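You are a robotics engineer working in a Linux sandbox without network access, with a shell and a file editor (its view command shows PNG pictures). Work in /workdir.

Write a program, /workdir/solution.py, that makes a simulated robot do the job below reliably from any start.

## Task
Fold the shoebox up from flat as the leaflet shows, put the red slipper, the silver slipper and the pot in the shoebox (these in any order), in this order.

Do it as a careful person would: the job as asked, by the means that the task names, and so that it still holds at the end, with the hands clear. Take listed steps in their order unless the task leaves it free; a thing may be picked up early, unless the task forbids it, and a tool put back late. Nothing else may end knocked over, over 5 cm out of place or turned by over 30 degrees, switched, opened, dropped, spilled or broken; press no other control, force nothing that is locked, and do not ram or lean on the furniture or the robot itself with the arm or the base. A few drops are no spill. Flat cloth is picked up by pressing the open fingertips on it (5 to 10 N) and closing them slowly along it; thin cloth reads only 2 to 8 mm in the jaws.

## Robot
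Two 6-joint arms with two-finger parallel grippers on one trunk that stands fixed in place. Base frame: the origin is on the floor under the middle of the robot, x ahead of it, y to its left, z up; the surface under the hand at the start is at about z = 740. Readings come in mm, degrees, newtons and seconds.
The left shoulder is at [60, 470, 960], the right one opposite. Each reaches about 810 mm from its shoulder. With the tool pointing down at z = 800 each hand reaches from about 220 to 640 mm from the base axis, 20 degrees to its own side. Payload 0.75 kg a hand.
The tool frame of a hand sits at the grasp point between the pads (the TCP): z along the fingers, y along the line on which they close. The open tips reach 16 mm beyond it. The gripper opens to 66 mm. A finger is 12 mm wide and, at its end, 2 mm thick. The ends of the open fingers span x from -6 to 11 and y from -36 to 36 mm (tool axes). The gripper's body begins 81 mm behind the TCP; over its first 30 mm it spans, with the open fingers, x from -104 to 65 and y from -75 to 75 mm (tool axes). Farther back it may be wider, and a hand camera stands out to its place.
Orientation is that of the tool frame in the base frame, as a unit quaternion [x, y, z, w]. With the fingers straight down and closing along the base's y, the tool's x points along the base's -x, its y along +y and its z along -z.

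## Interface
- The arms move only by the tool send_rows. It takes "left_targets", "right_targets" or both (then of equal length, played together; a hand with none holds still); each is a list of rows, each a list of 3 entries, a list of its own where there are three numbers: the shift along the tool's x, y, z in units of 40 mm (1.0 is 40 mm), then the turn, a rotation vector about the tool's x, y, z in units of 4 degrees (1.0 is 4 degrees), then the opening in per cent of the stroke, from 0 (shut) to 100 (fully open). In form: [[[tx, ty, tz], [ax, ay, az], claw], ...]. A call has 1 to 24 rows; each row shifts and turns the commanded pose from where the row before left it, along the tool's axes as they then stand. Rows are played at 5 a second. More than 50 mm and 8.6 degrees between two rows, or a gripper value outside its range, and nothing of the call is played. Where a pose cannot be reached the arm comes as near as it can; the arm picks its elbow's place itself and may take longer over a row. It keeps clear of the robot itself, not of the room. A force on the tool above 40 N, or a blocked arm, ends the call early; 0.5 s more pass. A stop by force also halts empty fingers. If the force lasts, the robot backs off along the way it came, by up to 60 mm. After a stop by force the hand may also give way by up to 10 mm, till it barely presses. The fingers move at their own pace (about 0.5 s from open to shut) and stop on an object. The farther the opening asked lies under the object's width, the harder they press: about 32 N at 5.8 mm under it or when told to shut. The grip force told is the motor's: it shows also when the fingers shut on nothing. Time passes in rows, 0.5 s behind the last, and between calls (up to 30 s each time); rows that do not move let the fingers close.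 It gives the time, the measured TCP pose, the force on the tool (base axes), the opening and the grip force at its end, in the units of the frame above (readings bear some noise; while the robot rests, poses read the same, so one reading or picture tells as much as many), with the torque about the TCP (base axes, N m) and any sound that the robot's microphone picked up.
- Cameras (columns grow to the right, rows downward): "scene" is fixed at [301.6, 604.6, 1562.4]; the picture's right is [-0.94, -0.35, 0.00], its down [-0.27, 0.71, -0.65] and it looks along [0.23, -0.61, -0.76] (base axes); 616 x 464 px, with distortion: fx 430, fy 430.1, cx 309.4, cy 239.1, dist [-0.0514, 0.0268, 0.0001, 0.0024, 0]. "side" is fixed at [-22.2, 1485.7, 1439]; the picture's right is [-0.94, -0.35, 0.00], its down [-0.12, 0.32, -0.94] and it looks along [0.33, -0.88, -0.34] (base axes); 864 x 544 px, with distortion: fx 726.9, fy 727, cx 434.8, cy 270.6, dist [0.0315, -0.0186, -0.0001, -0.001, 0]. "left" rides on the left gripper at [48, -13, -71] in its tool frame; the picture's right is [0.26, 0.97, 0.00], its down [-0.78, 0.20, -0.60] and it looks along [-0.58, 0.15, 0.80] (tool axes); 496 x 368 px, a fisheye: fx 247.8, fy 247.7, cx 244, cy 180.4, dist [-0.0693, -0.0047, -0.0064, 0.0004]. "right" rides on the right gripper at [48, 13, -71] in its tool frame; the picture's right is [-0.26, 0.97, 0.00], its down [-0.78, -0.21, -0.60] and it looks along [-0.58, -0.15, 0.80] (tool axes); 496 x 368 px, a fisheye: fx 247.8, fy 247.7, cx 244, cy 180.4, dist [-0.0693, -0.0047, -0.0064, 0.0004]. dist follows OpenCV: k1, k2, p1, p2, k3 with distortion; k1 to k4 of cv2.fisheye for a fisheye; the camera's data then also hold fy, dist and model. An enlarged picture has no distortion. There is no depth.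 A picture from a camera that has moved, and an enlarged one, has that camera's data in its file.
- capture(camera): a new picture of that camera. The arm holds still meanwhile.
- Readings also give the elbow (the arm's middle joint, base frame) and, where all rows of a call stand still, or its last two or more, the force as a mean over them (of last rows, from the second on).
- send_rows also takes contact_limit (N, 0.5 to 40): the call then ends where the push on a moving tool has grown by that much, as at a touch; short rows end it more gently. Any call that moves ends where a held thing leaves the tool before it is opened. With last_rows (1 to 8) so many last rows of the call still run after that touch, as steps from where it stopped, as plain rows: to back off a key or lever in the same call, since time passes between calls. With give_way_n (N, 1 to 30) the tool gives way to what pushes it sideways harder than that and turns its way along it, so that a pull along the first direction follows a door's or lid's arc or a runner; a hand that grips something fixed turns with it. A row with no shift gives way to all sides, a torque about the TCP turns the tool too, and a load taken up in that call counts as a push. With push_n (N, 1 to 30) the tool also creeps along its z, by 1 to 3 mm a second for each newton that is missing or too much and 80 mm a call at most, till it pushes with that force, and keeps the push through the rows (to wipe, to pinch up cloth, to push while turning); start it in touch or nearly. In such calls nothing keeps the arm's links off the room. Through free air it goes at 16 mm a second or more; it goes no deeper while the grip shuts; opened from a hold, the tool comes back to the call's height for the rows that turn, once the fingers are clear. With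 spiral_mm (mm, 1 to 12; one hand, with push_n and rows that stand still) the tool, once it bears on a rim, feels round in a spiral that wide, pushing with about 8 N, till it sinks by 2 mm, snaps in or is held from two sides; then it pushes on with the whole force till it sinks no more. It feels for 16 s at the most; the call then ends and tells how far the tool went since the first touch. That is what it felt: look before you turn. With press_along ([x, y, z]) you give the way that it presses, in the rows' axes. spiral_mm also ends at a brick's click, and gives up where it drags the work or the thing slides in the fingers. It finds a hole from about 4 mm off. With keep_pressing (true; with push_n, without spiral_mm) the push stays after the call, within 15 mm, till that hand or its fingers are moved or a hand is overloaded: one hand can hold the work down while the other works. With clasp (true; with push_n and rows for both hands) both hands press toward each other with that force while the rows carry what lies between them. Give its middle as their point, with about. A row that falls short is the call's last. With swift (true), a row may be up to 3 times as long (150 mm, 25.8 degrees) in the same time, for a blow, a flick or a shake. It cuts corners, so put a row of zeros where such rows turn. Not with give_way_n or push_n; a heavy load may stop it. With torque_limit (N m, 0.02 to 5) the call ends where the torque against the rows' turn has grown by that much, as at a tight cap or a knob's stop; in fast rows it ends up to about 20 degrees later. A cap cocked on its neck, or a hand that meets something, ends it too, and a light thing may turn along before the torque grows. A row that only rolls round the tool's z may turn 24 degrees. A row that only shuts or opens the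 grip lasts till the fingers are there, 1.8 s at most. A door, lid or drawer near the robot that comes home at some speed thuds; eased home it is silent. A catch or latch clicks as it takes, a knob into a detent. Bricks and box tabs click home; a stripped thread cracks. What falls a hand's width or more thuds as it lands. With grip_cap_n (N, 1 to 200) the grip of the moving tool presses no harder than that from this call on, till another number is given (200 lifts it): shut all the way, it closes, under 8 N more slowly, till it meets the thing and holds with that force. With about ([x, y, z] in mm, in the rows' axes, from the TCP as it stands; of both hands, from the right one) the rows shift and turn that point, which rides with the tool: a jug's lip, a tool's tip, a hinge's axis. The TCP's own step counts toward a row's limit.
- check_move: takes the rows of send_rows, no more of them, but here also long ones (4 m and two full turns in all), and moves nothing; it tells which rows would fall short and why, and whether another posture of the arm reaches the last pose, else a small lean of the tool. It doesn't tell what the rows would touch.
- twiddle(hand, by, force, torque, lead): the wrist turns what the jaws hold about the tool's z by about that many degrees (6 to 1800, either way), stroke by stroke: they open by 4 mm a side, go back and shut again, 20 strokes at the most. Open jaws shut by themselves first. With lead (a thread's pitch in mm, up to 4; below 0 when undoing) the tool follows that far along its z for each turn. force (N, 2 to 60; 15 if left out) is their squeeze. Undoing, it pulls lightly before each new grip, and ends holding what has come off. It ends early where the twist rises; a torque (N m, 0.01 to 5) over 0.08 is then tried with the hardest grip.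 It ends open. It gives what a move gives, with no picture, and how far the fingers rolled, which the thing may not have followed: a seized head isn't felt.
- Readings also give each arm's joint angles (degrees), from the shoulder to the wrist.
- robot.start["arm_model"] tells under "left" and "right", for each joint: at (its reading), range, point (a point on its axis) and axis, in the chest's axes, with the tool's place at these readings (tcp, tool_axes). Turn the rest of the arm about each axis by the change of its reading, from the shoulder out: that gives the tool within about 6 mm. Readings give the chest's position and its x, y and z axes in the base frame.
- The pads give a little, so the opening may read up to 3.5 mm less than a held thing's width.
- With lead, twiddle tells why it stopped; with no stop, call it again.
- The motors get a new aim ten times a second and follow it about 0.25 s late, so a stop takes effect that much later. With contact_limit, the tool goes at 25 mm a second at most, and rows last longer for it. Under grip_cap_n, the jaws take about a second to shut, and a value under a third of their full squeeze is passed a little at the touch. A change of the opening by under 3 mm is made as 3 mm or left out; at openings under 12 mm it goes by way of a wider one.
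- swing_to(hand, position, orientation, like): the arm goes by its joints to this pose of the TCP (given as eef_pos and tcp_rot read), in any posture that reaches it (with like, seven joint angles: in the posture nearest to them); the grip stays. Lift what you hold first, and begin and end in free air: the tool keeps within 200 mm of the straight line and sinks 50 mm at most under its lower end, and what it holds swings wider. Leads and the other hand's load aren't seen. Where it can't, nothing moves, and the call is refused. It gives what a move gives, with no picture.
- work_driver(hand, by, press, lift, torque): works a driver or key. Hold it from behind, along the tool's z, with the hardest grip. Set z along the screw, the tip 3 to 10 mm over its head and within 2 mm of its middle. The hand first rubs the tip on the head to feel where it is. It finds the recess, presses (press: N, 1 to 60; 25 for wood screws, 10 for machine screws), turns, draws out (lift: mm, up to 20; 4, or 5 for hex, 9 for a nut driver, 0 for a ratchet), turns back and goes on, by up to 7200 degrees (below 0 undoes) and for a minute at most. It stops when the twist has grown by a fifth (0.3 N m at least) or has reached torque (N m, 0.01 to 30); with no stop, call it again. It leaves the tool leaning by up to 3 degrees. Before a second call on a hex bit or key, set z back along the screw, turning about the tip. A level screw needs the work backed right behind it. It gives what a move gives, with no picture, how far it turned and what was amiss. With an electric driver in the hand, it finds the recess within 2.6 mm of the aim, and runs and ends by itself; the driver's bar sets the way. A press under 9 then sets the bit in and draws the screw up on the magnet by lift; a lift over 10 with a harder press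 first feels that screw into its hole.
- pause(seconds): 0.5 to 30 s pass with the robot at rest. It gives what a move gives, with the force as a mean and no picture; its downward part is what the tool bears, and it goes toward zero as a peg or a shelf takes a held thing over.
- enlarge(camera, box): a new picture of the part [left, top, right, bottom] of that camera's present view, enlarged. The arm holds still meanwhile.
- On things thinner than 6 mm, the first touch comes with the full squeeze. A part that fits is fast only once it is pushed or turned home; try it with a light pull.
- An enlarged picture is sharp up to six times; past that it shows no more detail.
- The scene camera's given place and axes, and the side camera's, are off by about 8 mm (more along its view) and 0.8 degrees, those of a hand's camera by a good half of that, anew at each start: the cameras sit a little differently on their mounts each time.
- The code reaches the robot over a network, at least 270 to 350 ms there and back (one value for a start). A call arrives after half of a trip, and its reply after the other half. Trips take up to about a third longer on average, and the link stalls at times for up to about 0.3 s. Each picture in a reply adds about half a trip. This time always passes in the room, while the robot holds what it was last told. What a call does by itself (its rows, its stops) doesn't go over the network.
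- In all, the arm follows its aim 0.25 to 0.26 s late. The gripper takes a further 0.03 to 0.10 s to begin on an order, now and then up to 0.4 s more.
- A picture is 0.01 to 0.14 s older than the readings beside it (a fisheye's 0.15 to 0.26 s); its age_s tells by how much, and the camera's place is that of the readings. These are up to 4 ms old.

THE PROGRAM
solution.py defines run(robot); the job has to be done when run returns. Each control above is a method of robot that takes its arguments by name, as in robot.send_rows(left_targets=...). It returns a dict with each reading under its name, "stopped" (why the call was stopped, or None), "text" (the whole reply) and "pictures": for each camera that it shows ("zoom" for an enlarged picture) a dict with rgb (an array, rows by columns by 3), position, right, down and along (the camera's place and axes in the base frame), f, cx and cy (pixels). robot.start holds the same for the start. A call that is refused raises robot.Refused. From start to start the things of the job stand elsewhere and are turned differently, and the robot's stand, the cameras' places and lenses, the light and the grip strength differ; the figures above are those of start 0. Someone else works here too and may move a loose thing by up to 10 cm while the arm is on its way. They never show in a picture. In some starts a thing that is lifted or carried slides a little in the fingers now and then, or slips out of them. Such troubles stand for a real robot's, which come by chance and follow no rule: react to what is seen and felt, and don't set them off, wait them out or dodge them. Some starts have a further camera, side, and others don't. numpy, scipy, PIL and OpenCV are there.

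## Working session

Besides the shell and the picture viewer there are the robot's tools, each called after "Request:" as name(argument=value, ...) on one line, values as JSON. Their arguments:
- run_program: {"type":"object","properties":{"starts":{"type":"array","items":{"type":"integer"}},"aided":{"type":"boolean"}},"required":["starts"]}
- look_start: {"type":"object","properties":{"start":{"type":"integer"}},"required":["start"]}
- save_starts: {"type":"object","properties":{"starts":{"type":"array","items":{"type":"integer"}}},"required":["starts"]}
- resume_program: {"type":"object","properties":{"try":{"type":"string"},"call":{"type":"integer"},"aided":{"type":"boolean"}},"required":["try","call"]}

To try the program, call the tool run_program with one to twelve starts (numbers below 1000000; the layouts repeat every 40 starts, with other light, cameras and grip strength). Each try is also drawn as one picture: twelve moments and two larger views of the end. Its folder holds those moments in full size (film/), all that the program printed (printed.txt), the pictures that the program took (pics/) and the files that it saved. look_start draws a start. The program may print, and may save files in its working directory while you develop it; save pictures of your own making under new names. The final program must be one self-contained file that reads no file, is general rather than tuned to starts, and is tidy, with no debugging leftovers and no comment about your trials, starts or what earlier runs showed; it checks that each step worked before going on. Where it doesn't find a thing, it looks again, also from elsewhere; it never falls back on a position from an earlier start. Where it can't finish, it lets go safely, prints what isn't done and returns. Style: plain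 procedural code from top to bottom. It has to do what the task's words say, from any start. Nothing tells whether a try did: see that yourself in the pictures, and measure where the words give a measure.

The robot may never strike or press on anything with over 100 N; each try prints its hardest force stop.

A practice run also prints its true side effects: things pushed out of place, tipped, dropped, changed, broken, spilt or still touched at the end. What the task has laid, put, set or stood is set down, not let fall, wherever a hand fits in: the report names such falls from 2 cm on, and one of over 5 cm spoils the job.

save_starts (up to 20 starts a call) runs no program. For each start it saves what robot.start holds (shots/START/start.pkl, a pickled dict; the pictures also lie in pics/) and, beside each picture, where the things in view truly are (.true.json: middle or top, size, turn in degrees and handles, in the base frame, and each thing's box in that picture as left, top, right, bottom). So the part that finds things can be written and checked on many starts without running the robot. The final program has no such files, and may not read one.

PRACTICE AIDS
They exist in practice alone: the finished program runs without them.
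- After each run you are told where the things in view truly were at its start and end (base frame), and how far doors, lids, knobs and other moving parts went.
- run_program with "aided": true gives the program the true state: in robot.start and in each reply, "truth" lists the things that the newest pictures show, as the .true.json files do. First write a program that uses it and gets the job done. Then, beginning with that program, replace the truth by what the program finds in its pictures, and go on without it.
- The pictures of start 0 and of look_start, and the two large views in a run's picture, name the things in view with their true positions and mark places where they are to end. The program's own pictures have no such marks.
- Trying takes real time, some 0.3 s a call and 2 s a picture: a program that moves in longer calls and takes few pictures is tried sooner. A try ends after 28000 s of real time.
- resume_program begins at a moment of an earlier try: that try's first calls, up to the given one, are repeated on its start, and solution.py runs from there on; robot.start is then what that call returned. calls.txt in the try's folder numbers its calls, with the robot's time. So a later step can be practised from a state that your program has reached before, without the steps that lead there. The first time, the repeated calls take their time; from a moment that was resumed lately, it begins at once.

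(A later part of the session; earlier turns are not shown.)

```bash
cd /workdir; cat src/d_fold.py src/e_plan.py
```

```text
# ---------------------------------------------------------------- folding

WALL_GRIP, EAR_GRIP, EAR_GRIP_HEIGHT = 55.0, 50.0, 40.0
PIN_FORCE, DRAG_FORCE = 20.0, 14.0
OVERBEND = 160.0
# The tips of the inner and the outer finger, as (v, z), that roll an end wall in.
ROLL = (((175, 135), (220, 95)), ((175, 72), (220, 32)), ((135, 74), (180, 30)), ((97, 74), (142, 30)), ((75, 74), (120, 36)),
        ((62, 66), (108.5, 38)), ((64, 50), (108.5, 32)), ((70, 34), (108, 24)), ((82, 20), (107.5, 18)),
        ((84.7, 6.5), (109.5, 10)))


def jaw_pose(hand, out, reach, height, jaws, tilt=0):
    """In the box frame: the jaws close along `out`, with the outer fingertip at this reach and height, lower by `tilt`."""
    along, across = -W * cos(tilt) - out * sin(tilt), out * cos(tilt) - W * sin(tilt)
    way_round = np.sign(np.cross(across, along) @ (-SIDE[hand] * V if out[0] else -U))
    tip = out * reach + W * height + V * SIDE[hand] * WALL_GRIP * abs(out[0])
    return tool_pose(tip, along, across * way_round, way_round * jaws / 2)


def pin_pose(hand, u, v, lean, roll):
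    """In the box frame: shut fingers on the flat card, leaning to their own side, the camera toward the other."""
    s = SIDE[hand]
    return tool_pose([u, v * s, CARD + 6 * sin(lean)], -W * cos(lean) - V * s * sin(lean), V * sin(roll) - U * s * cos(roll))


def panel_pose(hand, out, hinge, angle, jaws, under=1.0):
    """The outer fingertip behind a panel that stands at this angle, at least `under` below its edge."""
    if angle > 84:
        return jaw_pose(hand, out, hinge + 44 * cos(angle) + sin(angle) - 1, 44 * sin(angle) - cos(angle) + 1, jaws)
    tilt, under = np.interp(angle, [45, 84], [8, 0]), max(under, np.interp(angle, [45, 84], [0, 13]))
    inset = np.interp(angle, [0, 20, 70, 84], [1, 3, 3, 1.5]) + under * sin(tilt)
    return jaw_pose(hand, out, hinge + WALL * cos(angle) - inset, WALL * sin(angle) - under, jaws, tilt)


def ear_pose(hand, across, angle, turn=None):
    """The jaws astride an ear that stands at this angle."""
    s = SIDE[hand]
    swung, turned = (about_z(np.radians(a) * across * s) for a in (angle, angle if turn is None else turn))
    grip = [across * HALF_WIDTH, s * EAR_HINGE, EAR_GRIP_HEIGHT] + swung @ [across, s * EAR_GRIP, 0]
    return tool_pose(grip, -W, turned @ U * across * s)


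def roll_pose(hand, inner, outer):
    """The pose and the opening that put the fingertips at these places."""
    along, up = np.subtract(outer, inner)
    jaws = np.hypot(along, up)
    return jaw_pose(hand, V * SIDE[hand], *outer, jaws, np.degrees(np.arctan2(-up, along))), jaws


def at_box(pose=None, jaws=None, force=None):
    """A waypoint given in the box frame."""
    box = on_table(S.place)
    return way(None if pose is None else box @ pose, jaws, None if force is None else box[:3, :3] @ force)


def fingertip(hand, out):
    """Where the outer fingertip is, as its distance along `out` and its height."""
    tips = apply(np.linalg.inv(on_table(S.place)) @ here(hand), [[0, side * opening(hand) / 2, TIP] for side in (1, -1)])
    tip = max(tips, key=lambda tip: tip @ out)
    return tip @ out, tip[2]


def astray(hand):
    return np.linalg.norm(here(hand)[:3, 3] - S.arm[hand].goal[:3, 3])


def press_on(poses, force):
    """Set shut fingers on the box and keep them pressing."""
    targets = {hand: on_table(S.place) @ pose for hand, pose in poses.items()}
    targets = {hand: T for hand, T in targets.items() if not S.arm[hand].force.any() or step_count(S.arm[hand].goal, T, 10, 5) > 1}
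    for hand, T in targets.items():
        travel(hand, T, 3)
    if targets:
        move_both({hand: [way(shifted(T, W * 15))] for hand, T in targets.items()}, mm=20)
        move_both({hand: [way(T), way(force=-W * force)] for hand, T in targets.items()}, mm=5)


def meet_edge(hand, out, edge, jaws, tilt):
    """Set the outer fingertip on the table beside a raw edge and slide it against that edge."""
    def at(beyond, height, force=None):
        return at_box(jaw_pose(hand, out, edge + beyond, height, jaws, tilt), jaws, force)

    move(hand, at(8, 6), mm=18, degrees=4)
    move(hand, at(7, 0), at(7, 0, -7 * W), at(6, 0, -5 * W), at(-2, 0, -5 * W - 10 * out), mm=2.5)
    if fingertip(hand, out)[0] > edge + 0.5:
        move(hand, at(-3, 0, -3 * W - 13 * out), wait=1)
    return at(-1, 0, -9 * W - 7 * out)


def loosen_edge(hand, out, edge):
    """Rock the hand over onto its inner fingertip, so that the outer one takes the flat edge up a little
    by friction. Let go, the edge stays a hair over the table, which gives the finger a hold under it."""
    jaws = OPEN - 4
    travel(hand, at_box(jaw_pose(hand, out, edge + 8, 0, jaws, 4))[0], jaws)
    pressed = meet_edge(hand, out, edge, jaws, 4)
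    rocked = [at_box(jaw_pose(hand, out, edge - 1, max(0, CARD - jaws * sin(tilt)), jaws, tilt)) for tilt in (1.5, -1.7)]
    move(hand, pressed, *rocked, degrees=0.7)
    move(hand, way(jaws=OPEN, force=NO_FORCE), way(), at_box(jaw_pose(hand, out, edge + 8, 6, OPEN)), mm=5)


def raise_panel(hand, out, hinge, first, last):
    """Get the outer fingertip behind a panel that stands at the first angle, and swing it up to the last."""
    first = np.clip(first, 1, 84)
    edge, under = hinge + WALL * cos(first), min(WALL * sin(first), 14)
    if first < 8:
        loosen_edge(hand, out, edge)
    else:
        beside = at_box(jaw_pose(hand, out, edge + 10, WALL * sin(first) - under, OPEN, 8 * cos(first)))
        travel(hand, beside[0], OPEN)
        move(hand, beside)
    if under < 14:
        move(hand, meet_edge(hand, out, edge, OPEN, 8), at_box(force=-7 * out))

    def at(angle):
        jaws = np.interp(angle - max(first, 35), [0, 45], [OPEN, 26])
        push = W * min(0.2 * angle, 3) * cos(angle) - out * np.interp(angle, [45, 84, 160], [7, 3, 1])
        return at_box(panel_pose(hand, out, hinge, angle, jaws, under), jaws, push)

    angles = [first + 1.2]
    while angles[-1] < last:
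        angles.append(min(last, angles[-1] + np.clip(angles[-1] / 6, 1.2, 8)))
    move(hand, *map(at, angles), mm=12)


def fold_wall(hand, across):
    """Raise a long wall and crease it so far that it springs back to upright."""
    name, out = WALL_NAME[across], U * across
    angle = S.folds[name]
    top = S.creased[name] = min(170, S.creased[name] + (90 - angle) / 0.75) if angle > 70 else OVERBEND
    raise_panel(hand, out, HALF_WIDTH, angle, top)
    push = 4
    for _ in range(5):
        missing = np.degrees(np.arcsin(np.clip((fingertip(hand, out)[1] - 1.9) / 44, -1, 1))) - (180 - top)
        if missing < 1 or push >= 28:
            break
        push = min(28, push + min(8, 1 + missing))
        move(hand, way(force=-W * push), wait=1)
    back = [at_box(panel_pose(hand, out, HALF_WIDTH, a, 26)) for a in np.linspace(top - 10, 85, 8)]
    move(hand, way(force=NO_FORCE), *back, at_box(jaw_pose(hand, out, HALF_WIDTH + 13, 44, 26)), mm=12)


def fold_ear(hand, across):
    """Pinch an ear and turn it in, so far that it springs back to lie across the end."""
    angle = S.folds[f'{hand} {WALL_NAME[across]} ear']
    astride = at_box(ear_pose(hand, across, angle, max(angle, -15)))
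    travel(hand, astride[0], 50)
    move(hand, astride)
    angle = max(angle, -15)
    move(hand, at_box(ear_pose(hand, across, angle), 0), mm=8, wait=2, grip_cap_n=200)
    turning = np.r_[np.arange(angle, OVERBEND - 4, 8), OVERBEND, OVERBEND, np.arange(OVERBEND - 7, 95, -7)]
    move(hand, *(at_box(ear_pose(hand, across, a)) for a in turning), at_box(ear_pose(hand, across, 90), 24), way(), mm=12, degrees=8.1)


def raise_end(hand):
    """Stand the end flap up and pull the outer wall up by it."""
    out = V * SIDE[hand]
    outer, bend = S.folds[f'{hand} outer'], S.folds[f'{hand} top'] + S.folds[f'{hand} inner']
    raise_panel(hand, out, FLAP_EDGE - WALL, 2 * outer + bend, 84)

    def carried(first, last):
        return [at_box(jaw_pose(hand, out, 106 + WALL * cos(a), 36 + WALL * sin(a), 0)) for a in np.linspace(first, last, 9)]

    move(hand, at_box(jaw_pose(hand, out, 167, 36, 14), 14, NO_FORCE), at_box(jaw_pose(hand, out, 163, 36, 0), 0), mm=8, wait=2)
    if opening(hand) < 0.4:
        print('empty pinch', opening(hand))
    move(hand, *carried(0, 88), mm=6)
    move(hand, *carried(88, 50), way(jaws=30), way(), mm=10)
    move(hand, way(shifted(S.arm[hand].goal, W * 45)), mm=12)


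def roll_end(hand):
    """Push the outer wall upright, roll the inner wall over the ears and squeeze its tabs home."""
    out = V * SIDE[hand]
    poses = [at_box(*roll_pose(hand, *tips)) for tips in ROLL]
    S.heard = ''
    move(hand, *poses[:2], mm=20, grip_cap_n=200)
    for first, last in ((2, 6), (6, 8), (8, 10)):
        move(hand, *poses[first:last], mm=6, degrees=3)
        if astray(hand) > 14:
            raise Halted('the end wall does not give')
    move(hand, *(at_box(jaw_pose(hand, out, 109, 10, jaws, -8), jaws) for jaws in (21, 17, 13, 0)), mm=2, wait=3)
    move(hand, at_box(jaw_pose(hand, out, 113, 20, 24), 24), mm=12)


def fold_end(hand, _):
    if S.folds[f'{hand} outer'] < 30:
        raise_end(hand)
    else:
        pose, jaws = roll_pose(hand, *ROLL[0])
        travel(hand, at_box(pose)[0], jaws)
    roll_end(hand)


# ---------------------------------------------------------------- where to do each step

PLACES = np.array([(x, y, turn) for x in range(280, 521, 10) for y in range(-200, 201, 10) for turn in range(-30, 31, 10)], float)
PLACE_FRAMES = np.array([on_table(place) for place in PLACES])
FLOOR_CORNERS = PANELS['floor'].outline
ROLLS = (0, 40)


def footprint(folds):
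    """Points round the box, in its own frame."""
    corners = np.concatenate([apply(T, PANELS[name].outline) for name, T in panel_frames(np.zeros(3), folds).items()])
    hull = cv2.convexHull(corners[:, :2].astype(np.float32))[:, 0]
    rim = np.concatenate([np.linspace(a, b, 4, endpoint=False) for a, b in zip(hull, np.roll(hull, -1, 0))])
    return np.c_[rim, np.zeros(len(rim))]


def options_for(hand, pin, poses, support, reach):
    """The ways to do a step with this hand: the other's pin and the poses that must be in reach, the points
    that must lie over the table, and where the fingers reach beyond the box."""
    pins = [pin_pose(OTHER[hand], *pin, roll) for roll in ROLLS]
    return [SimpleNamespace(hand=hand, pin=pin, poses=[(hand, pose) for pose in poses] + [(OTHER[hand], pin)],
                            support=np.array(support), reach=np.array(reach)) for pin in pins]


def wall_step(across):
    name, out, options = WALL_NAME[across], U * across, []
    for hand, s in SIDE.items():
        poses = [jaw_pose(hand, out, WALL_EDGE + 8, 0, OPEN, 8)] + [panel_pose(hand, out, HALF_WIDTH, a, 26) for a in (90, OVERBEND)]
        tip = out * (WALL_EDGE + 14) + V * s * WALL_GRIP
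        options += options_for(hand, (-45 * across, 22, 20), poses, [tip, [-60, 50, 0], [-60, -50, 0]], [tip + out * 5])
    return SimpleNamespace(name=f'the {name} wall', act=fold_wall, across=across, options=options, bounds={name: (85, 101)},
                           result={name: 90, f'left {name} ear': -35, f'right {name} ear': -35})


def ear_step(hand, across):
    name = f'{hand} {WALL_NAME[across]} ear'
    poses = [ear_pose(hand, across, angle, max(angle, -15)) for angle in (-35, *np.linspace(-15, OVERBEND, 10))]
    options = options_for(hand, (0, 50, 17), poses, FLOOR_CORNERS * 0.8, [poses[0][:3, 3] + U * across * 30])
    return SimpleNamespace(name=f'the {name}', act=fold_ear, across=across, options=options, bounds={name: (60, 115)}, result={name: 82})


def end_step(hand):
    out = V * SIDE[hand]
    poses = [jaw_pose(hand, out, *spot) for spot in ((FLAP_EDGE + 8, 0, OPEN, 8), (106, 93, 0), (109, 10, 25, -8))]
    poses += [roll_pose(hand, *tips)[0] for tips in ROLL]
    tip = out * (FLAP_EDGE + 30)
    options = options_for(hand, (0, 50, 17), poses, [*FLOOR_CORNERS * 0.8, out * (FLAP_EDGE + 8) - U * 10], [tip + U * 25, tip - U * 25])
    result = {f'{hand} outer': 90, f'{hand} top': 90, f'{hand} inner': 90}
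    return SimpleNamespace(name=f'the {hand} end wall', act=fold_end, across=0, options=options, result=result,
                           bounds={name: (75, 105) for name in result})


def packing_step():
    poses = [(hand, tool_pose([0, v * s, 8], -W, V)) for hand, s in SIDE.items() for v in (70, 16)]
    options = [SimpleNamespace(poses=poses, support=FLOOR_CORNERS, reach=np.zeros((0, 3)))]
    return SimpleNamespace(name='packing', options=options, result={})


def all_steps():
    """The steps in the leaflet's order, each with the points round the box before it."""
    steps = [wall_step(1), wall_step(-1), *(ear_step(hand, across) for hand in HANDS for across in (-1, 1)),
             end_step('right'), end_step('left'), packing_step()]
    folds = dict(S.folds)
    for step in steps:
        step.rim = footprint(folds)
        folds.update(step.result)
        step.margin = margins(step, PLACE_FRAMES).max(0)
    return steps


def least_on(layer, frames, points):
    return on_map(layer, np.swapaxes(frames[:, :3, :3] @ points.T + frames[:, :3, 3:], 1, 2)).min(1)


def margins(step, frames):
    """For each option of the step and each place of the box, by how much (about mm) it can be done there."""
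    return np.array([np.min([*(slack(hand, frames @ pose) for hand, pose in way_to.poses),
                             least_on(S.inside_table, frames, way_to.support),
                             least_on(S.off_leaflet, frames, np.r_[step.rim, way_to.reach]) - 6], 0) for way_to in step.options])


def margins_here(step):
    return margins(step, on_table(S.place)[None])[:, 0]


def best_place(steps, place):
    """The place that suits the first step, and as many of the next ones as may be."""
    margin = np.minimum.accumulate([step.margin for step in steps])
    count = max(1, (margin.max(1) >= 12).sum())
    way_there = np.linalg.norm((PLACES - place) * [1, 1, 3], axis=1)
    return PLACES[np.argmax(np.minimum(margin[count - 1], 30) - 0.03 * way_there)]


def route(start, end, rim):
    """Places from start to end, curving toward the robot as far as needed to keep off the leaflet."""
    shares = np.linspace(0, 1, 13)[:, None]
    routes = [start + (end - start) * shares - U * bow * np.sin(np.pi * shares) ** 0.7 for bow in (0, 15, 30, 50)]
    room = [least_on(S.off_leaflet, np.array([on_table(place) for place in places[2:-1]]), rim).min() for places in routes]
    return routes[np.argmax(np.minimum(room, 10))]


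def drag_box(end):
    """Slide the box over the table under the fingertips of both hands."""
    places, poses = route(S.place, end, footprint(S.folds)), {}
    frames = np.array([on_table(place) for place in places])
    for hand in HANDS:
        flat = max(abs(S.folds[f'{hand} {name}']) for name in ('outer', 'top', 'inner')) < 6
        spots = [(u, 50, 17, roll) for u in (0, -35, 35) for roll in ROLLS]
        spots += [(u, v, lean, roll) for u in (0, -40, 40) for v in (145, 195) for lean in (10, 20) for roll in (0, 45, 90)] * flat

        def merit(spot):
            pose = pin_pose(hand, *spot)
            room = min(slack(hand, frames @ pose).min(), least_on(S.inside_table, frames, pose[None, :3, 3]).min() - 15)
            return min(room, 20) - 0.02 * (abs(spot[1] - 145) + abs(spot[0]) + spot[2] + spot[3] / 10)

        poses[hand] = pin_pose(hand, *max(spots, key=merit))
    for hand in HANDS:
        if S.arm[hand].goal[1, 3] * SIDE[hand] < 300:
            park(hand)
    press_on(poses, DRAG_FORCE)
    paths = {}
    for hand, pose in poses.items():
        steps = np.diff((frames @ pose)[:, :3, 3], axis=0)
        pulls = 0.3 * steps / (np.linalg.norm(steps, axis=1, keepdims=True) + 0.1)
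        paths[hand] = [way(T @ pose, force=(pull - W) * DRAG_FORCE) for T, pull in zip(frames[1:], pulls)]
    move_both(paths, mm=12, degrees=3)
    move_both({hand: [way(force=NO_FORCE), way(lifted(S.arm[hand].goal, 15)), way(lifted(S.arm[hand].goal, 110))] for hand in HANDS}, mm=18)
    S.place = end.copy()
```

```bash
cd /workdir; cat src/f_pack.py src/g_run.py; cat dev/wrap.py dev/aid.py; cat solution.py
```

```text
# ---------------------------------------------------------------- moving the things

GRIP_FORCE, GRIP_HEIGHT = 14, 7.0
# Where each thing goes in the box: its v, and the turn of the grip against the box.
PACKING = {'red slipper': (53, 0), 'silver slipper': (-53, 0), 'pot': (0, 90)}


def grip_pose(centre, turn, lean):
    """The jaws across a thing that lies along `turn`, the fingers leaning along it."""
    return tool_pose([*centre, TABLE + GRIP_HEIGHT], -W * cos(lean) + heading(turn) * sin(lean), heading(turn + 90))


def distance_to(thing, points):
    """How far points lie from a thing's outline."""
    axis, half = heading(thing.turn)[:2], (thing.length - thing.width) / 2
    offset = points[..., :2] - thing.centre
    return np.linalg.norm(offset - np.clip(offset @ axis, -half, half)[..., None] * axis, axis=-1) - thing.width / 2


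def plan_carry(name, spot, end_turn):
    """The hand and its poses, at the table's level, from the thing to the spot."""
    thing, best = S.things[name], (-np.inf,)
    others = [other for other in S.things.values() if other is not thing]
    turns = np.arange(0, 360, 20) if thing.length < 1.4 * thing.width else thing.turn + np.array([0, 180])
    shares = np.linspace(0, 1, 12)
    for turn in turns:
        fingers = thing.centre + np.outer([-42, 42], heading(turn + 90)[:2])
        room = min([distance_to(other, fingers).min() for other in others], default=20)
        changes = [0] if end_turn is None else (end_turn - turn + 90) % 180 - 90 + np.array([0, -180, 180])
        for change in changes:
            for lean in (0, -12, 12, -24, 24):
                path = np.array([grip_pose(thing.centre + (spot - thing.centre) * k, turn + change * k, lean) for k in shares])
                for hand in HANDS:
                    reach = min(slack(hand, path[[0, -1]]).min(), slack(hand, path + np.pad([[70]], ((2, 1), (3, 0)))).min())
                    merit = min(reach, 15) + min(room, 15) - 0.25 * abs(lean) - 0.01 * abs(change)
                    if merit > best[0]:
                        best = merit, hand, path
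    return best[1:]


def carry(name, spot, end_turn, floor, height):
    """Pick a thing up and set it down at the spot. True if it was held all the way."""
    hand, path = plan_carry(name, spot, end_turn)
    park(OTHER[hand])
    travel(hand, path[0], OPEN, 70)
    picture(hand)
    if not move(hand, way(path[0]), mm=10) or astray(hand) > 8:
        withdraw(hand)
        return False
    move(hand, way(jaws=0), wait=2, grip_cap_n=GRIP_FORCE)
    width = opening(hand)

    def held(*waypoints, **options):
        return move(hand, *waypoints, persist=0, **options) and opening(hand) > width - 10

    end = shifted(path[-1], W * floor)
    done = (width > 18 and held(way(shifted(path[0], W * height)), mm=12)
            and held(*(way(shifted(T, W * height)) for T in path[1:]), mm=25, degrees=8)
            and picture(hand) and held(way(shifted(end, W * 10)), mm=12) and held(way(end, force=-2 * W), mm=4, wait=1))
    if opening(hand) > 10 and not done:
        move(hand, way(shifted(S.arm[hand].goal, W * (end[2, 3] - S.arm[hand].goal[2, 3]))), mm=6, contact_limit=10)
    withdraw(hand, way(jaws=min(OPEN, opening(hand) + 12)), way(), way())
    if done:
        S.things[name].centre = np.array(spot)
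    return done


def work_area(steps):
    """A map of how far each point lies from where the box and the fingers will go."""
    place, points = S.place, []
    for k, step in enumerate(steps):
        stations = [place]
        if margins(step, on_table(place)[None]).max() < 3:
            stations = route(place, best_place(steps[k:], place), step.rim)
        place = stations[-1]
        points += [apply(on_table(station), step.rim) for station in stations]
        points += [apply(on_table(place), way_to.reach) for way_to in step.options]
    cells = (np.concatenate(points)[:, :2] - [MAP_X, MAP_Y]) / CELL
    area = cv2.fillConvexPoly(np.zeros(MAP_SHAPE, np.uint8), cv2.convexHull(np.int32(cells[:, ::-1].round())), 1)
    return distance_transform_edt(1 - area) * CELL


def clear_the_way(steps):
    """Set aside the things that lie where the box will be."""
    away, points = work_area(steps), map_points()
    for name in PACKING:
        for _ in range(4):
            thing = find_thing(name)
            if away[distance_to(thing, points) < 0].min() > 25:
                break
            room = np.min([away - 45, S.inside_table - 30, S.off_leaflet - 40, points[..., 0] - 230,
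                           *(distance_to(other, points) - 35 for other in S.things.values() if other is not thing)], 0)
            room = np.minimum(room - thing.length / 2, 530 - np.linalg.norm(points - SHOULDER['left' if thing.centre[1] > 0 else 'right'] * [1, 1, 0] - W * TABLE, axis=-1))
            cost = np.linalg.norm(points[..., :2] - thing.centre, axis=-1) + 20 * np.maximum(0, -room)
            if carry(name, points.reshape(-1, 3)[cost.argmin(), :2], None, 0, 48):
                break


def pack():
    for name, (v, turn) in PACKING.items():
        for _ in range(4):
            find_thing(name)
            if carry(name, apply(on_table(S.place), [0, v, 0])[:2], S.place[2] + turn, CARD, 70):
                break


# ---------------------------------------------------------------- the job

def place_box(steps):
    """See to it that the box lies where the first of the steps can be done."""
    for _ in range(4):
        if margins_here(steps[0]).max() >= min(3, steps[0].margin.max() - 10):
            return
        drag_box(best_place(steps, S.place))
        hand = 'left' if S.place[1] > 0 else 'right'
        park(OTHER[hand])
        look_at_box(hand)
    raise Stuck(f'the shoebox cannot be brought within reach for {steps[0].name}')


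def do_step(steps):
    """Do the first of the steps, again if the picture shows that it has not worked."""
    step = steps[0]
    for _ in range(3):
        place_box(steps)
        way_to = step.options[margins_here(step).argmax()]
        hand, holder = way_to.hand, OTHER[way_to.hand]
        if S.arm[hand].force.any():
            park(hand)
        press_on({holder: way_to.pin}, PIN_FORCE)
        look_at_box(hand)
        step.act(hand, step.across)
        look_at_box(hand)
        if all(low <= S.folds[name] <= high for name, (low, high) in step.bounds.items()):
            return
    raise Stuck(f'{step.name} does not stay folded')


def run(robot):
    begin(robot)
    try:
        map_table(calibrate())
        steps = all_steps()
        for name in PACKING:
            find_thing(name)
        clear_the_way(steps)
        for k in range(len(steps) - 1):
            do_step(steps[k:])
        place_box(steps[-1:])
        pack()
    except Stuck as trouble:
        print('Not done:', trouble)
    for hand in HANDS:
        park(hand)
import sys,os,pickle,types,glob,time,inspect,traceback,copy
import numpy as np
np.set_printoptions(precision=1,suppress=True,linewidth=250)
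def source(): return ''.join(open(f).read() for f in sorted(glob.glob('/workdir/src/[a-z]_*.py')))
def load(keep=False):
    m=types.ModuleType('sol'); src=source(); sys.modules['sol']=m
    if keep: open('sol_used.py','w').write(src)
    exec(compile(src,os.path.abspath('sol_used.py') if keep else 'sol','exec'),m.__dict__); return m
LOG=None
def log(*a): print(*a,file=LOG,flush=True)
def short(t): return ''.join(w[0] for w in t['name'][8:].split()).upper()
ORDER=('FW','BW','LFE','LBE','RFE','RBE','LOW','LWT','LIW','ROW','RWT','RIW')
def true_place(T):
    b=T['shoebox']; a0=np.radians((b['yaw']+180)%180-90); H={short(t):t for t in T.values() if 'pivot' in t}
    M={'FW':(-76,0),'BW':(76,0),'LOW':(0,105.7),'ROW':(0,-105.7)}
    p=np.array([(0,0)]+[M[k] for k in M if k in H],float); q=np.array([b['centre'][:2]]+[H[k]['pivot'][:2] for k in M if k in H],float)
    pc,qc=p.mean(0),q.mean(0); a=np.angle((((q-qc)@[1,1j])*np.conj((p-pc)@[1,1j])).sum()+8000*np.exp(1j*a0)); c=qc@[1,1j]-np.exp(1j*a)*(pc@[1,1j])
    return np.array([c.real,c.imag,np.degrees(a)])
class Spy:
    def __init__(s,robot,m,n=0):
        s.r=robot; s.m=m; s.n=n; s.start=robot.start; s.Refused=robot.Refused; s.T={}; s.last=''; s.place=None; s.t=0; s.shots=[]; s.eat(robot.start)
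    def eat(s,r):
        T={t['name']:t for t in r.get('truth',[])}; s.T.update(T); s.t=r.get('time',s.t)
        if 'shoebox' in T: s.place=true_place(T)
    def folds(s): return {short(t):t['now'] for t in s.T.values() if 'now' in t}
    def state(s):
        if s.place is None: return ''
        F=s.folds(); return f"[{s.place[0]:.0f} {s.place[1]:.0f} {s.place[2]:.1f}] "+' '.join(f"{k}={F[k]:.0f}" for k in ORDER if k in F and abs(F[k])>.6)
    def __getattr__(s,name):
        def f(**k):
            fr=[x for x in traceback.extract_stack() if x.filename.endswith('sol_used.py')]
            who=[x for x in fr if x.name not in ('play','move_both','move','swing','picture','travel','park','<listcomp>','held')]
            tag=f'{who[-1].name}:{who[-1].lineno}' if who else ''
            try: r=getattr(s.r,name)(**k)
            except s.Refused as e: s.n+=1; log(f'#{s.n} {tag} {name} REFUSED',str(e)[:200]); raise
            s.n+=1; s.eat(r); S=s.m.S; out=''
            if name=='capture':
                s.shots.append(dict(n=s.n,tag=tag,camera=k['camera'],T=copy.deepcopy(s.T),place=s.place,folds=s.folds(),S=snap(S),pic=r['pictures'][k['camera']]))
                pickle.dump(s.shots.pop(),open(f'shot_{s.n:04d}.pkl','wb'))
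            if 'time' in r:
                old=S.reply; S.reply=r
                for h in ('left','right'):
                    if h+'_targets' in k:
                        e=s.m.here(h)[:3,3]-S.arm[h].goal[:3,3]; out+=f" {h[0].upper()}{e.round(0)} F{np.array(r[h+'_force']).round(0)} o{r[h+'_opening']:.1f}/{r[h+'_finger_force']:.0f}"
                S.reply=old
            far=[l for l in r.get('text','').split('\n') if 'out of reach' in l or 'falls short' in l or 'fell short' in l]
            st=s.state(); new=' '.join(x for x in st.replace(' ','_',2).split() if x not in s.last.replace(' ','_',2).split()); s.last=st
            log(f"#{s.n} {s.t:.0f}s {tag} {name[:4] if name!='send_rows' else ''}{out}".replace('. ',' ').replace('.]',']'),new,('STOP '+r['stopped'][:100]) if r.get('stopped') else '',r.get('heard') or '',*far)
            return r
        return f
def snap(S): return pickle.dumps({k:v for k,v in vars(S).items() if k not in ('robot','reply','steps')}|{'reply':{k:v for k,v in S.reply.items() if k not in('pictures','truth','text')}})
def setup(robot,resume=None,stages=()):
    global LOG; LOG=open('log.txt','w'); m=load(True); spy=Spy(robot,m,resume[1] if resume else 0)
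    if resume:
        vars(m.S).update(pickle.load(open(f'/workdir/runs/{resume[0]}/state_{resume[1]:04d}.pkl','rb'))); m.S.robot=spy
    def stage(name):
        g=getattr(m,name)
        def f(*a,**k):
            open(f'state_{spy.n:04d}.pkl','wb').write(snap(m.S)); log(f'> {name} {a[0][0].name if name=="do_step" else a[0] if name in ("carry","drag_box") else ""} @{spy.n} {spy.state()}'); r=g(*a,**k)
            log(f'< {name} @{spy.n} ->',r if isinstance(r,(bool,np.bool_,float,int,str,type(None))) else '',f'est {m.S.place}' if hasattr(m.S,'place') else '',spy.state()); open(f'state_{spy.n:04d}.pkl','wb').write(snap(m.S)); return r
        setattr(m,name,f)
    for n in stages: stage(n)
    m.print=lambda *a:(log('PRINT',*a),print(*a))
    return m,spy
NAMES={'FW':'front','BW':'back','LFE':'left front ear','LBE':'left back ear','RFE':'right front ear','RBE':'right back ear','LOW':'left outer','LWT':'left top','LIW':'left inner','ROW':'right outer','RWT':'right top','RIW':'right inner'}
def gauge(m,spy):
    m.S.G=m.on_table(m.S.place)@np.linalg.inv(m.on_table(spy.place))
def in_my_frame(m,place):
    T=m.S.G@m.on_table(place); return np.array([T[0,3],T[1,3],np.degrees(np.arctan2(T[1,0],T[0,0]))])
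def true_thing(m,spy,name):
    t=spy.T[name]; p=in_my_frame(m,[*t['centre'][:2],t['yaw']+90]); return types.SimpleNamespace(centre=p[:2],turn=p[2],length=t['size'][1],width=t['size'][0])
import wrap, numpy as np
from wrap import log
def truthy(m,spy,box=True,things=True,pics=False):
    S=m.S; mt,lb=m.map_table,m.look_at_box
    def map_table(v): mt(v); wrap.gauge(m,spy)
    def sync():
        S.place=wrap.in_my_frame(m,spy.place); S.folds.update({wrap.NAMES[k]:v for k,v in spy.folds().items()})
    def look(hand,*a,**k):
        if pics: m.picture_of_box(hand)
        else: m.picture('scene')
        sync()
    def find(name,*a,**k):
        m.picture('scene'); S.things[name]=wrap.true_thing(m,spy,name); return S.things[name]
    m.map_table=map_table; m.sync=sync
    if box: m.look_at_box=look
    if things: m.find_thing=find
import sys; sys.path.insert(0,'/workdir/dev')
import wrap, aid, pickle, re, numpy as np
from wrap import log
from scipy.spatial.transform import Rotation
def run(robot):
    m,spy=wrap.setup(robot,stages=('calibrate','clear_the_way','drag_box','place_box'))
    aid.truthy(m,spy); S=m.S; U,V,W=np.eye(3); way,move,at_box=m.way,m.move,m.at_box; sin,cos=m.sin,m.cos; Z=np.zeros(3)
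    m.begin(spy)
    D=[]
    for y in (150,0):
      for lean in (0,17,-10):
        for roll in range(-90,181,30):
            T=m.tool_pose([340,y,742],-W*cos(lean)-V*sin(lean),m.heading(90-roll)); T0=m.shifted(T,W*150); T1=m.shifted(T,-U*170)
            P=[m.read_pose('left'),T0,T,T1]; rows=[]
            for a,b in zip(P,P[1:]):
                s=np.linalg.inv(a)@b; rows.append([(s[:3,3]/40).tolist(),(np.degrees(Rotation.from_matrix(s[:3,:3]).as_rotvec())/4).tolist(),100.])
            try: D.append((y,lean,roll,T1,robot.check_move(left_targets=rows)['text']))
            except robot.Refused as e: D.append((y,lean,roll,T1,str(e)))
    pickle.dump(D,open('plat.pkl','wb'))
    m.map_table(m.calibrate()); steps=m.all_steps()
    for n in m.PACKING: m.find_thing(n)
    m.clear_the_way(steps)
    def trial(hand,out,edge,names,var):
        m.sync(); N=m.on_table(S.place)[:3,:3]@out; aside=V*m.SIDE[hand]*55*abs(out[0]); p0=spy.place.copy(); t0=spy.t; A=[]; span=57 if out[0] else 90
        def ang(): F=spy.folds(); return F[names[0]] if len(names)==1 else (117*F[names[0]]+60*F[names[1]]+55*F[names[2]])/57.3
        def at(b,z,force=None,tilt=4,o=66,jaws=None): return at_box(m.jaw_pose(hand,out,out*(edge+b)+aside+W*z,o,tilt),jaws,force)
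        def rot(t,o=66,force=None,b=-1): return at(b-o*(1-cos(t)),max(0,1.7-o*sin(t)),force,t,o)
        def rec(): A.append(f'{ang():.1f}(o{m.opening(hand):.0f})')
        rec()
        move(hand,at(8,8,Z,4,62,62),at(7,5,Z,4,62,62),mm=12,grip_cap_n=200); move(hand,at(6,0,None,4,62),way(force=-9*W),at(-1,0,-9*W-10*N,4,62),mm=2.5)
        move(hand,rot(1.5,62,-9*W-7*N),rot(-1.5,62),degrees=.7); rec()
        tilt=12 if var=='B12' else 8
        move(hand,way(jaws=66,force=Z),way(),at(8,6,None,0),at(8,5,None,tilt),mm=5,degrees=4); rec()
        if var[0]=='B':
            ff=6; move(hand,at(7,0,None,tilt),way(force=-8*W),at(-2,0,-8*W-11*N,tilt),at(-1,0,-7*W-ff*N,tilt),mm=2.5)
            move(hand,way(jaws=0),wait=1,grip_cap_n=3); rec()
        else:
            ff=int(var[1:]); move(hand,at(7,0,None,tilt),way(force=-8*W),at(-1,0,-8*W-(ff+3)*N,tilt),mm=2.5); rec()
        move(hand,way(force=-ff*N),*[at(-1-z*z/span/2-.1*z,z,-ff*N+W*.2*z,tilt) for z in (2,4,7)],mm=1.2); rec()
        move(hand,*[at(-1-z*z/span/2-.1*z,z,-ff*N+W*.2*z,tilt) for z in (10,14)],mm=2); rec(); e=m.fingertip(hand,out)
        a=ang(); d=spy.place-p0; t=spy.t-t0
        move(hand,way(jaws=66,force=Z),way(),way(),mm=12); move(hand,at(8,12),at(8,22),mm=12,grip_cap_n=200); rest=ang()
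        log(f'RES {names[0]} {var} {"OK " if a>8 else "BAD"}',*A,f'tip {e[0]-edge:.0f},{e[1]:.0f} rest {rest:.1f} {d} t{t:.0f}')
        m.sync(); move(hand,at(-8,22,None,6),at(-8,2,None,6),way(force=-8*W),way(),way(force=Z),at(-8,12),mm=8)
    for k,names in ((0,['BW']),(1,['FW']),(6,['ROW','RWT','RIW']),(0,['BW'])):
        st=steps[k]; m.sync()
        if m.margins_here(st).max()<15: m.drag_box(m.best_place([st],S.place)); m.sync()
        w=st.options[m.margins_here(st).argmax()]; hand=w.hand; log('RES margin',m.margins_here(st),hand,S.place); m.park(hand); m.park(m.OTHER[hand]); m.press_on({m.OTHER[hand]:w.pin},22)
        out,edge=(U*st.across,133.2) if k<2 else (-V,223)
        m.travel(hand,at_box(m.edge_pose(hand,out,edge+7,0))[0],66); move(hand,at_box(m.edge_pose(hand,out,edge+8,20)),mm=20)
        for var in ('B8','C10','B12','C7'): trial(hand,out,edge,names,var)
        m.park(hand)
```

```bash
cd /workdir; cat tools/ov.py tools/lg.sh tools/clear.py; ls tools dev; ls runs | tail -30
```

```text
import sys; sys.path.insert(0,'/workdir/dev')
import wrap,pickle,numpy as np,cv2,types
m=wrap.load()
class Fake:
    Refused=Exception
    def __init__(s,pic,cam): s.pic=pic; s.cam=cam
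    def capture(s,camera): return {'pictures':{camera:s.pic}}
def shot(run,n,state=None):
    d=pickle.load(open(f'/workdir/runs/{run}/shot_{n:04d}.pkl','rb')); vars(m.S).update(pickle.loads(d['S']) if state is None else pickle.load(open(f'/workdir/runs/{run}/state_{state:04d}.pkl','rb')))
    m.S.robot=Fake(d['pic'],d['camera']); v=m.picture(d['camera']); return v,d
def draw(v,place,folds,im=None,k=2,col=(0,255,0),pose=None):
    if im is None: im=cv2.resize(v.lens['rgb'][...,::-1].copy(),None,fx=k,fy=k,interpolation=cv2.INTER_CUBIC)
    pose=v.pose if pose is None else pose
    for name,T in m.faces(pose[:3,3],place,folds).items():
        o=m.PANELS[name].outline
        for a,b in zip(o,np.roll(o,-1,0)):
            p=m.pixels(v,m.apply(T,np.linspace(a,b,14)),pose); p=p[p[:,0]>-900]
            if len(p)>1: cv2.polylines(im,[np.round(((p+.5)*k-.5)*16).astype(np.int32)],False,col,1,cv2.LINE_AA,4)
    return im
def dot(im,v,P,k=2,col=(0,0,255),r=3):
    for p in m.pixels(v,np.atleast_2d(np.array(P,float))): cv2.circle(im,tuple(np.round((p+.5)*k-.5).astype(int)),r,col,1,cv2.LINE_AA)
def mont(ims,cols,w=None,out='/workdir/view/m.png'):
    if w: ims=[cv2.resize(i,(w,int(i.shape[0]*w/i.shape[1])),interpolation=cv2.INTER_AREA) for i in ims]
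    H=max(i.shape[0] for i in ims); Wd=max(i.shape[1] for i in ims); rows=-(-len(ims)//cols); M=np.zeros((rows*H,cols*Wd,3),np.uint8)
    for k,i in enumerate(ims): M[k//cols*H:k//cols*H+i.shape[0],k%cols*Wd:k%cols*Wd+i.shape[1]]=i
    cv2.imwrite(out,M)
#!/bin/bash
# lg.sh run from-pattern [lines]
sed -n "/$2/,\$p" /workdir/runs/$1/log.txt | grep -v -E 'swin +$|capt +$' | sed -E 's/ +/ /g; s/\[ /[/g; s/-0( |\])/0\1/g' | grep -v -E "${4:-zzzz}" | cut -c1-140 | head -${3:-80}
import sys; sys.path.insert(0,'/workdir/tools')
from ov import *
from scipy.spatial import cKDTree
def bx(x,y,z,n=6): return np.stack(np.meshgrid(*[np.linspace(a,b,max(2,int(abs(b-a)/n)+1)) for a,b in (x,y,z)]),-1).reshape(-1,3)
def cloud(hand,o):
    s=m.SIDE[hand]; P={'rail':bx((-27,27),(-75,75),(-72,-102)),'housing':np.r_[bx((-104,-55),(-22,22),(-81,-130)),bx((-55,-30),(-15,15),(-115,-135))],'cam':bx((25,66),(-13*s-14,-13*s+14),(-58,-92)),'body':bx((-34,34),(-34,34),(-102,-235))}
    F=[]
    for d in np.arange(0,90,5):
        x0,x1=np.interp(d,[0,67,90],[-6,-27,-27]),np.interp(d,[0,67],[11,20]); t=np.interp(d,[0,67],[2.5,22])
        for k in (1,-1): F.append(bx((x0,x1),(k*o/2,k*(o/2+t)),(16-d,16-d)))
    P['finger']=np.concatenate(F); return P
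def gap(h,path,pin):
    A=cloud(m.OTHER[h],3); trees={k:cKDTree(m.apply(pin,v)) for k,v in A.items()}; best=(1e9,)
    for i,(T,o) in enumerate(path):
        for k,v in cloud(h,o).items():
            w=m.apply(T,v)
            for k2,t in trees.items():
                d=t.query(w,distance_upper_bound=80)[0].min()
                if d<best[0]: best=(round(d),i,k,k2)
    return best
if __name__=='__main__':
    h='left'; U,V,W=np.eye(3)
    for ac in (1,-1):
        st=m.wall_step(ac); o=st.options[0]
        print('wall',ac,gap(h,[(m.edge_pose(h,U*ac,140,0),66)]+[(m.wall_pose(h,U*ac,a,26),26) for a in range(30,171,20)],o.pin))
        st=m.ear_step(h,ac); print('ear',ac,gap(h,[(m.ear_pose(h,ac,a),0) for a in range(0,161,10)],st.options[0].pin))
    pin=m.end_step(h).options[0].pin
    print('roll',gap(h,[m.roll_pose(h,*t) for t in m.ROLL],pin))
    print('drag',gap(h,[(m.pin_pose(h,0,50,17),3)],pin))
    for name,p in (('wallpin',m.wall_step(-1).options[0].pin),('pin',pin)):
        for k,v in cloud('right',3).items():
            w=m.apply(p,v); w=w[w[:,2]<62]
            if len(w): print(name,k,w.min(0),w.max(0))
dev:
__pycache__
aid.py
ctr
fold.py
kin.py
lib0.py
lib1.py
lib2.py
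lib3.py
maps.pkl
vis0.py
wrap.py

tools:
__pycache__
calfit.py
cam.py
clear.py
dyn.py
geom.py
last.sh
lg.sh
mont.py
ov.py
plot.py
028_start39
029_start39
030_start39
031_start39
032_start39
033_start0
033_start10
033_start12
033_start13
033_start17
033_start2
033_start24
033_start29
033_start33
033_start37
033_start39
033_start8
034_start2
034_start39
035_start2
035_start39
036_start13
036_start2
036_start24
036_start39
036_start8
037_start10
037_start12
037_start2
037_start33
```

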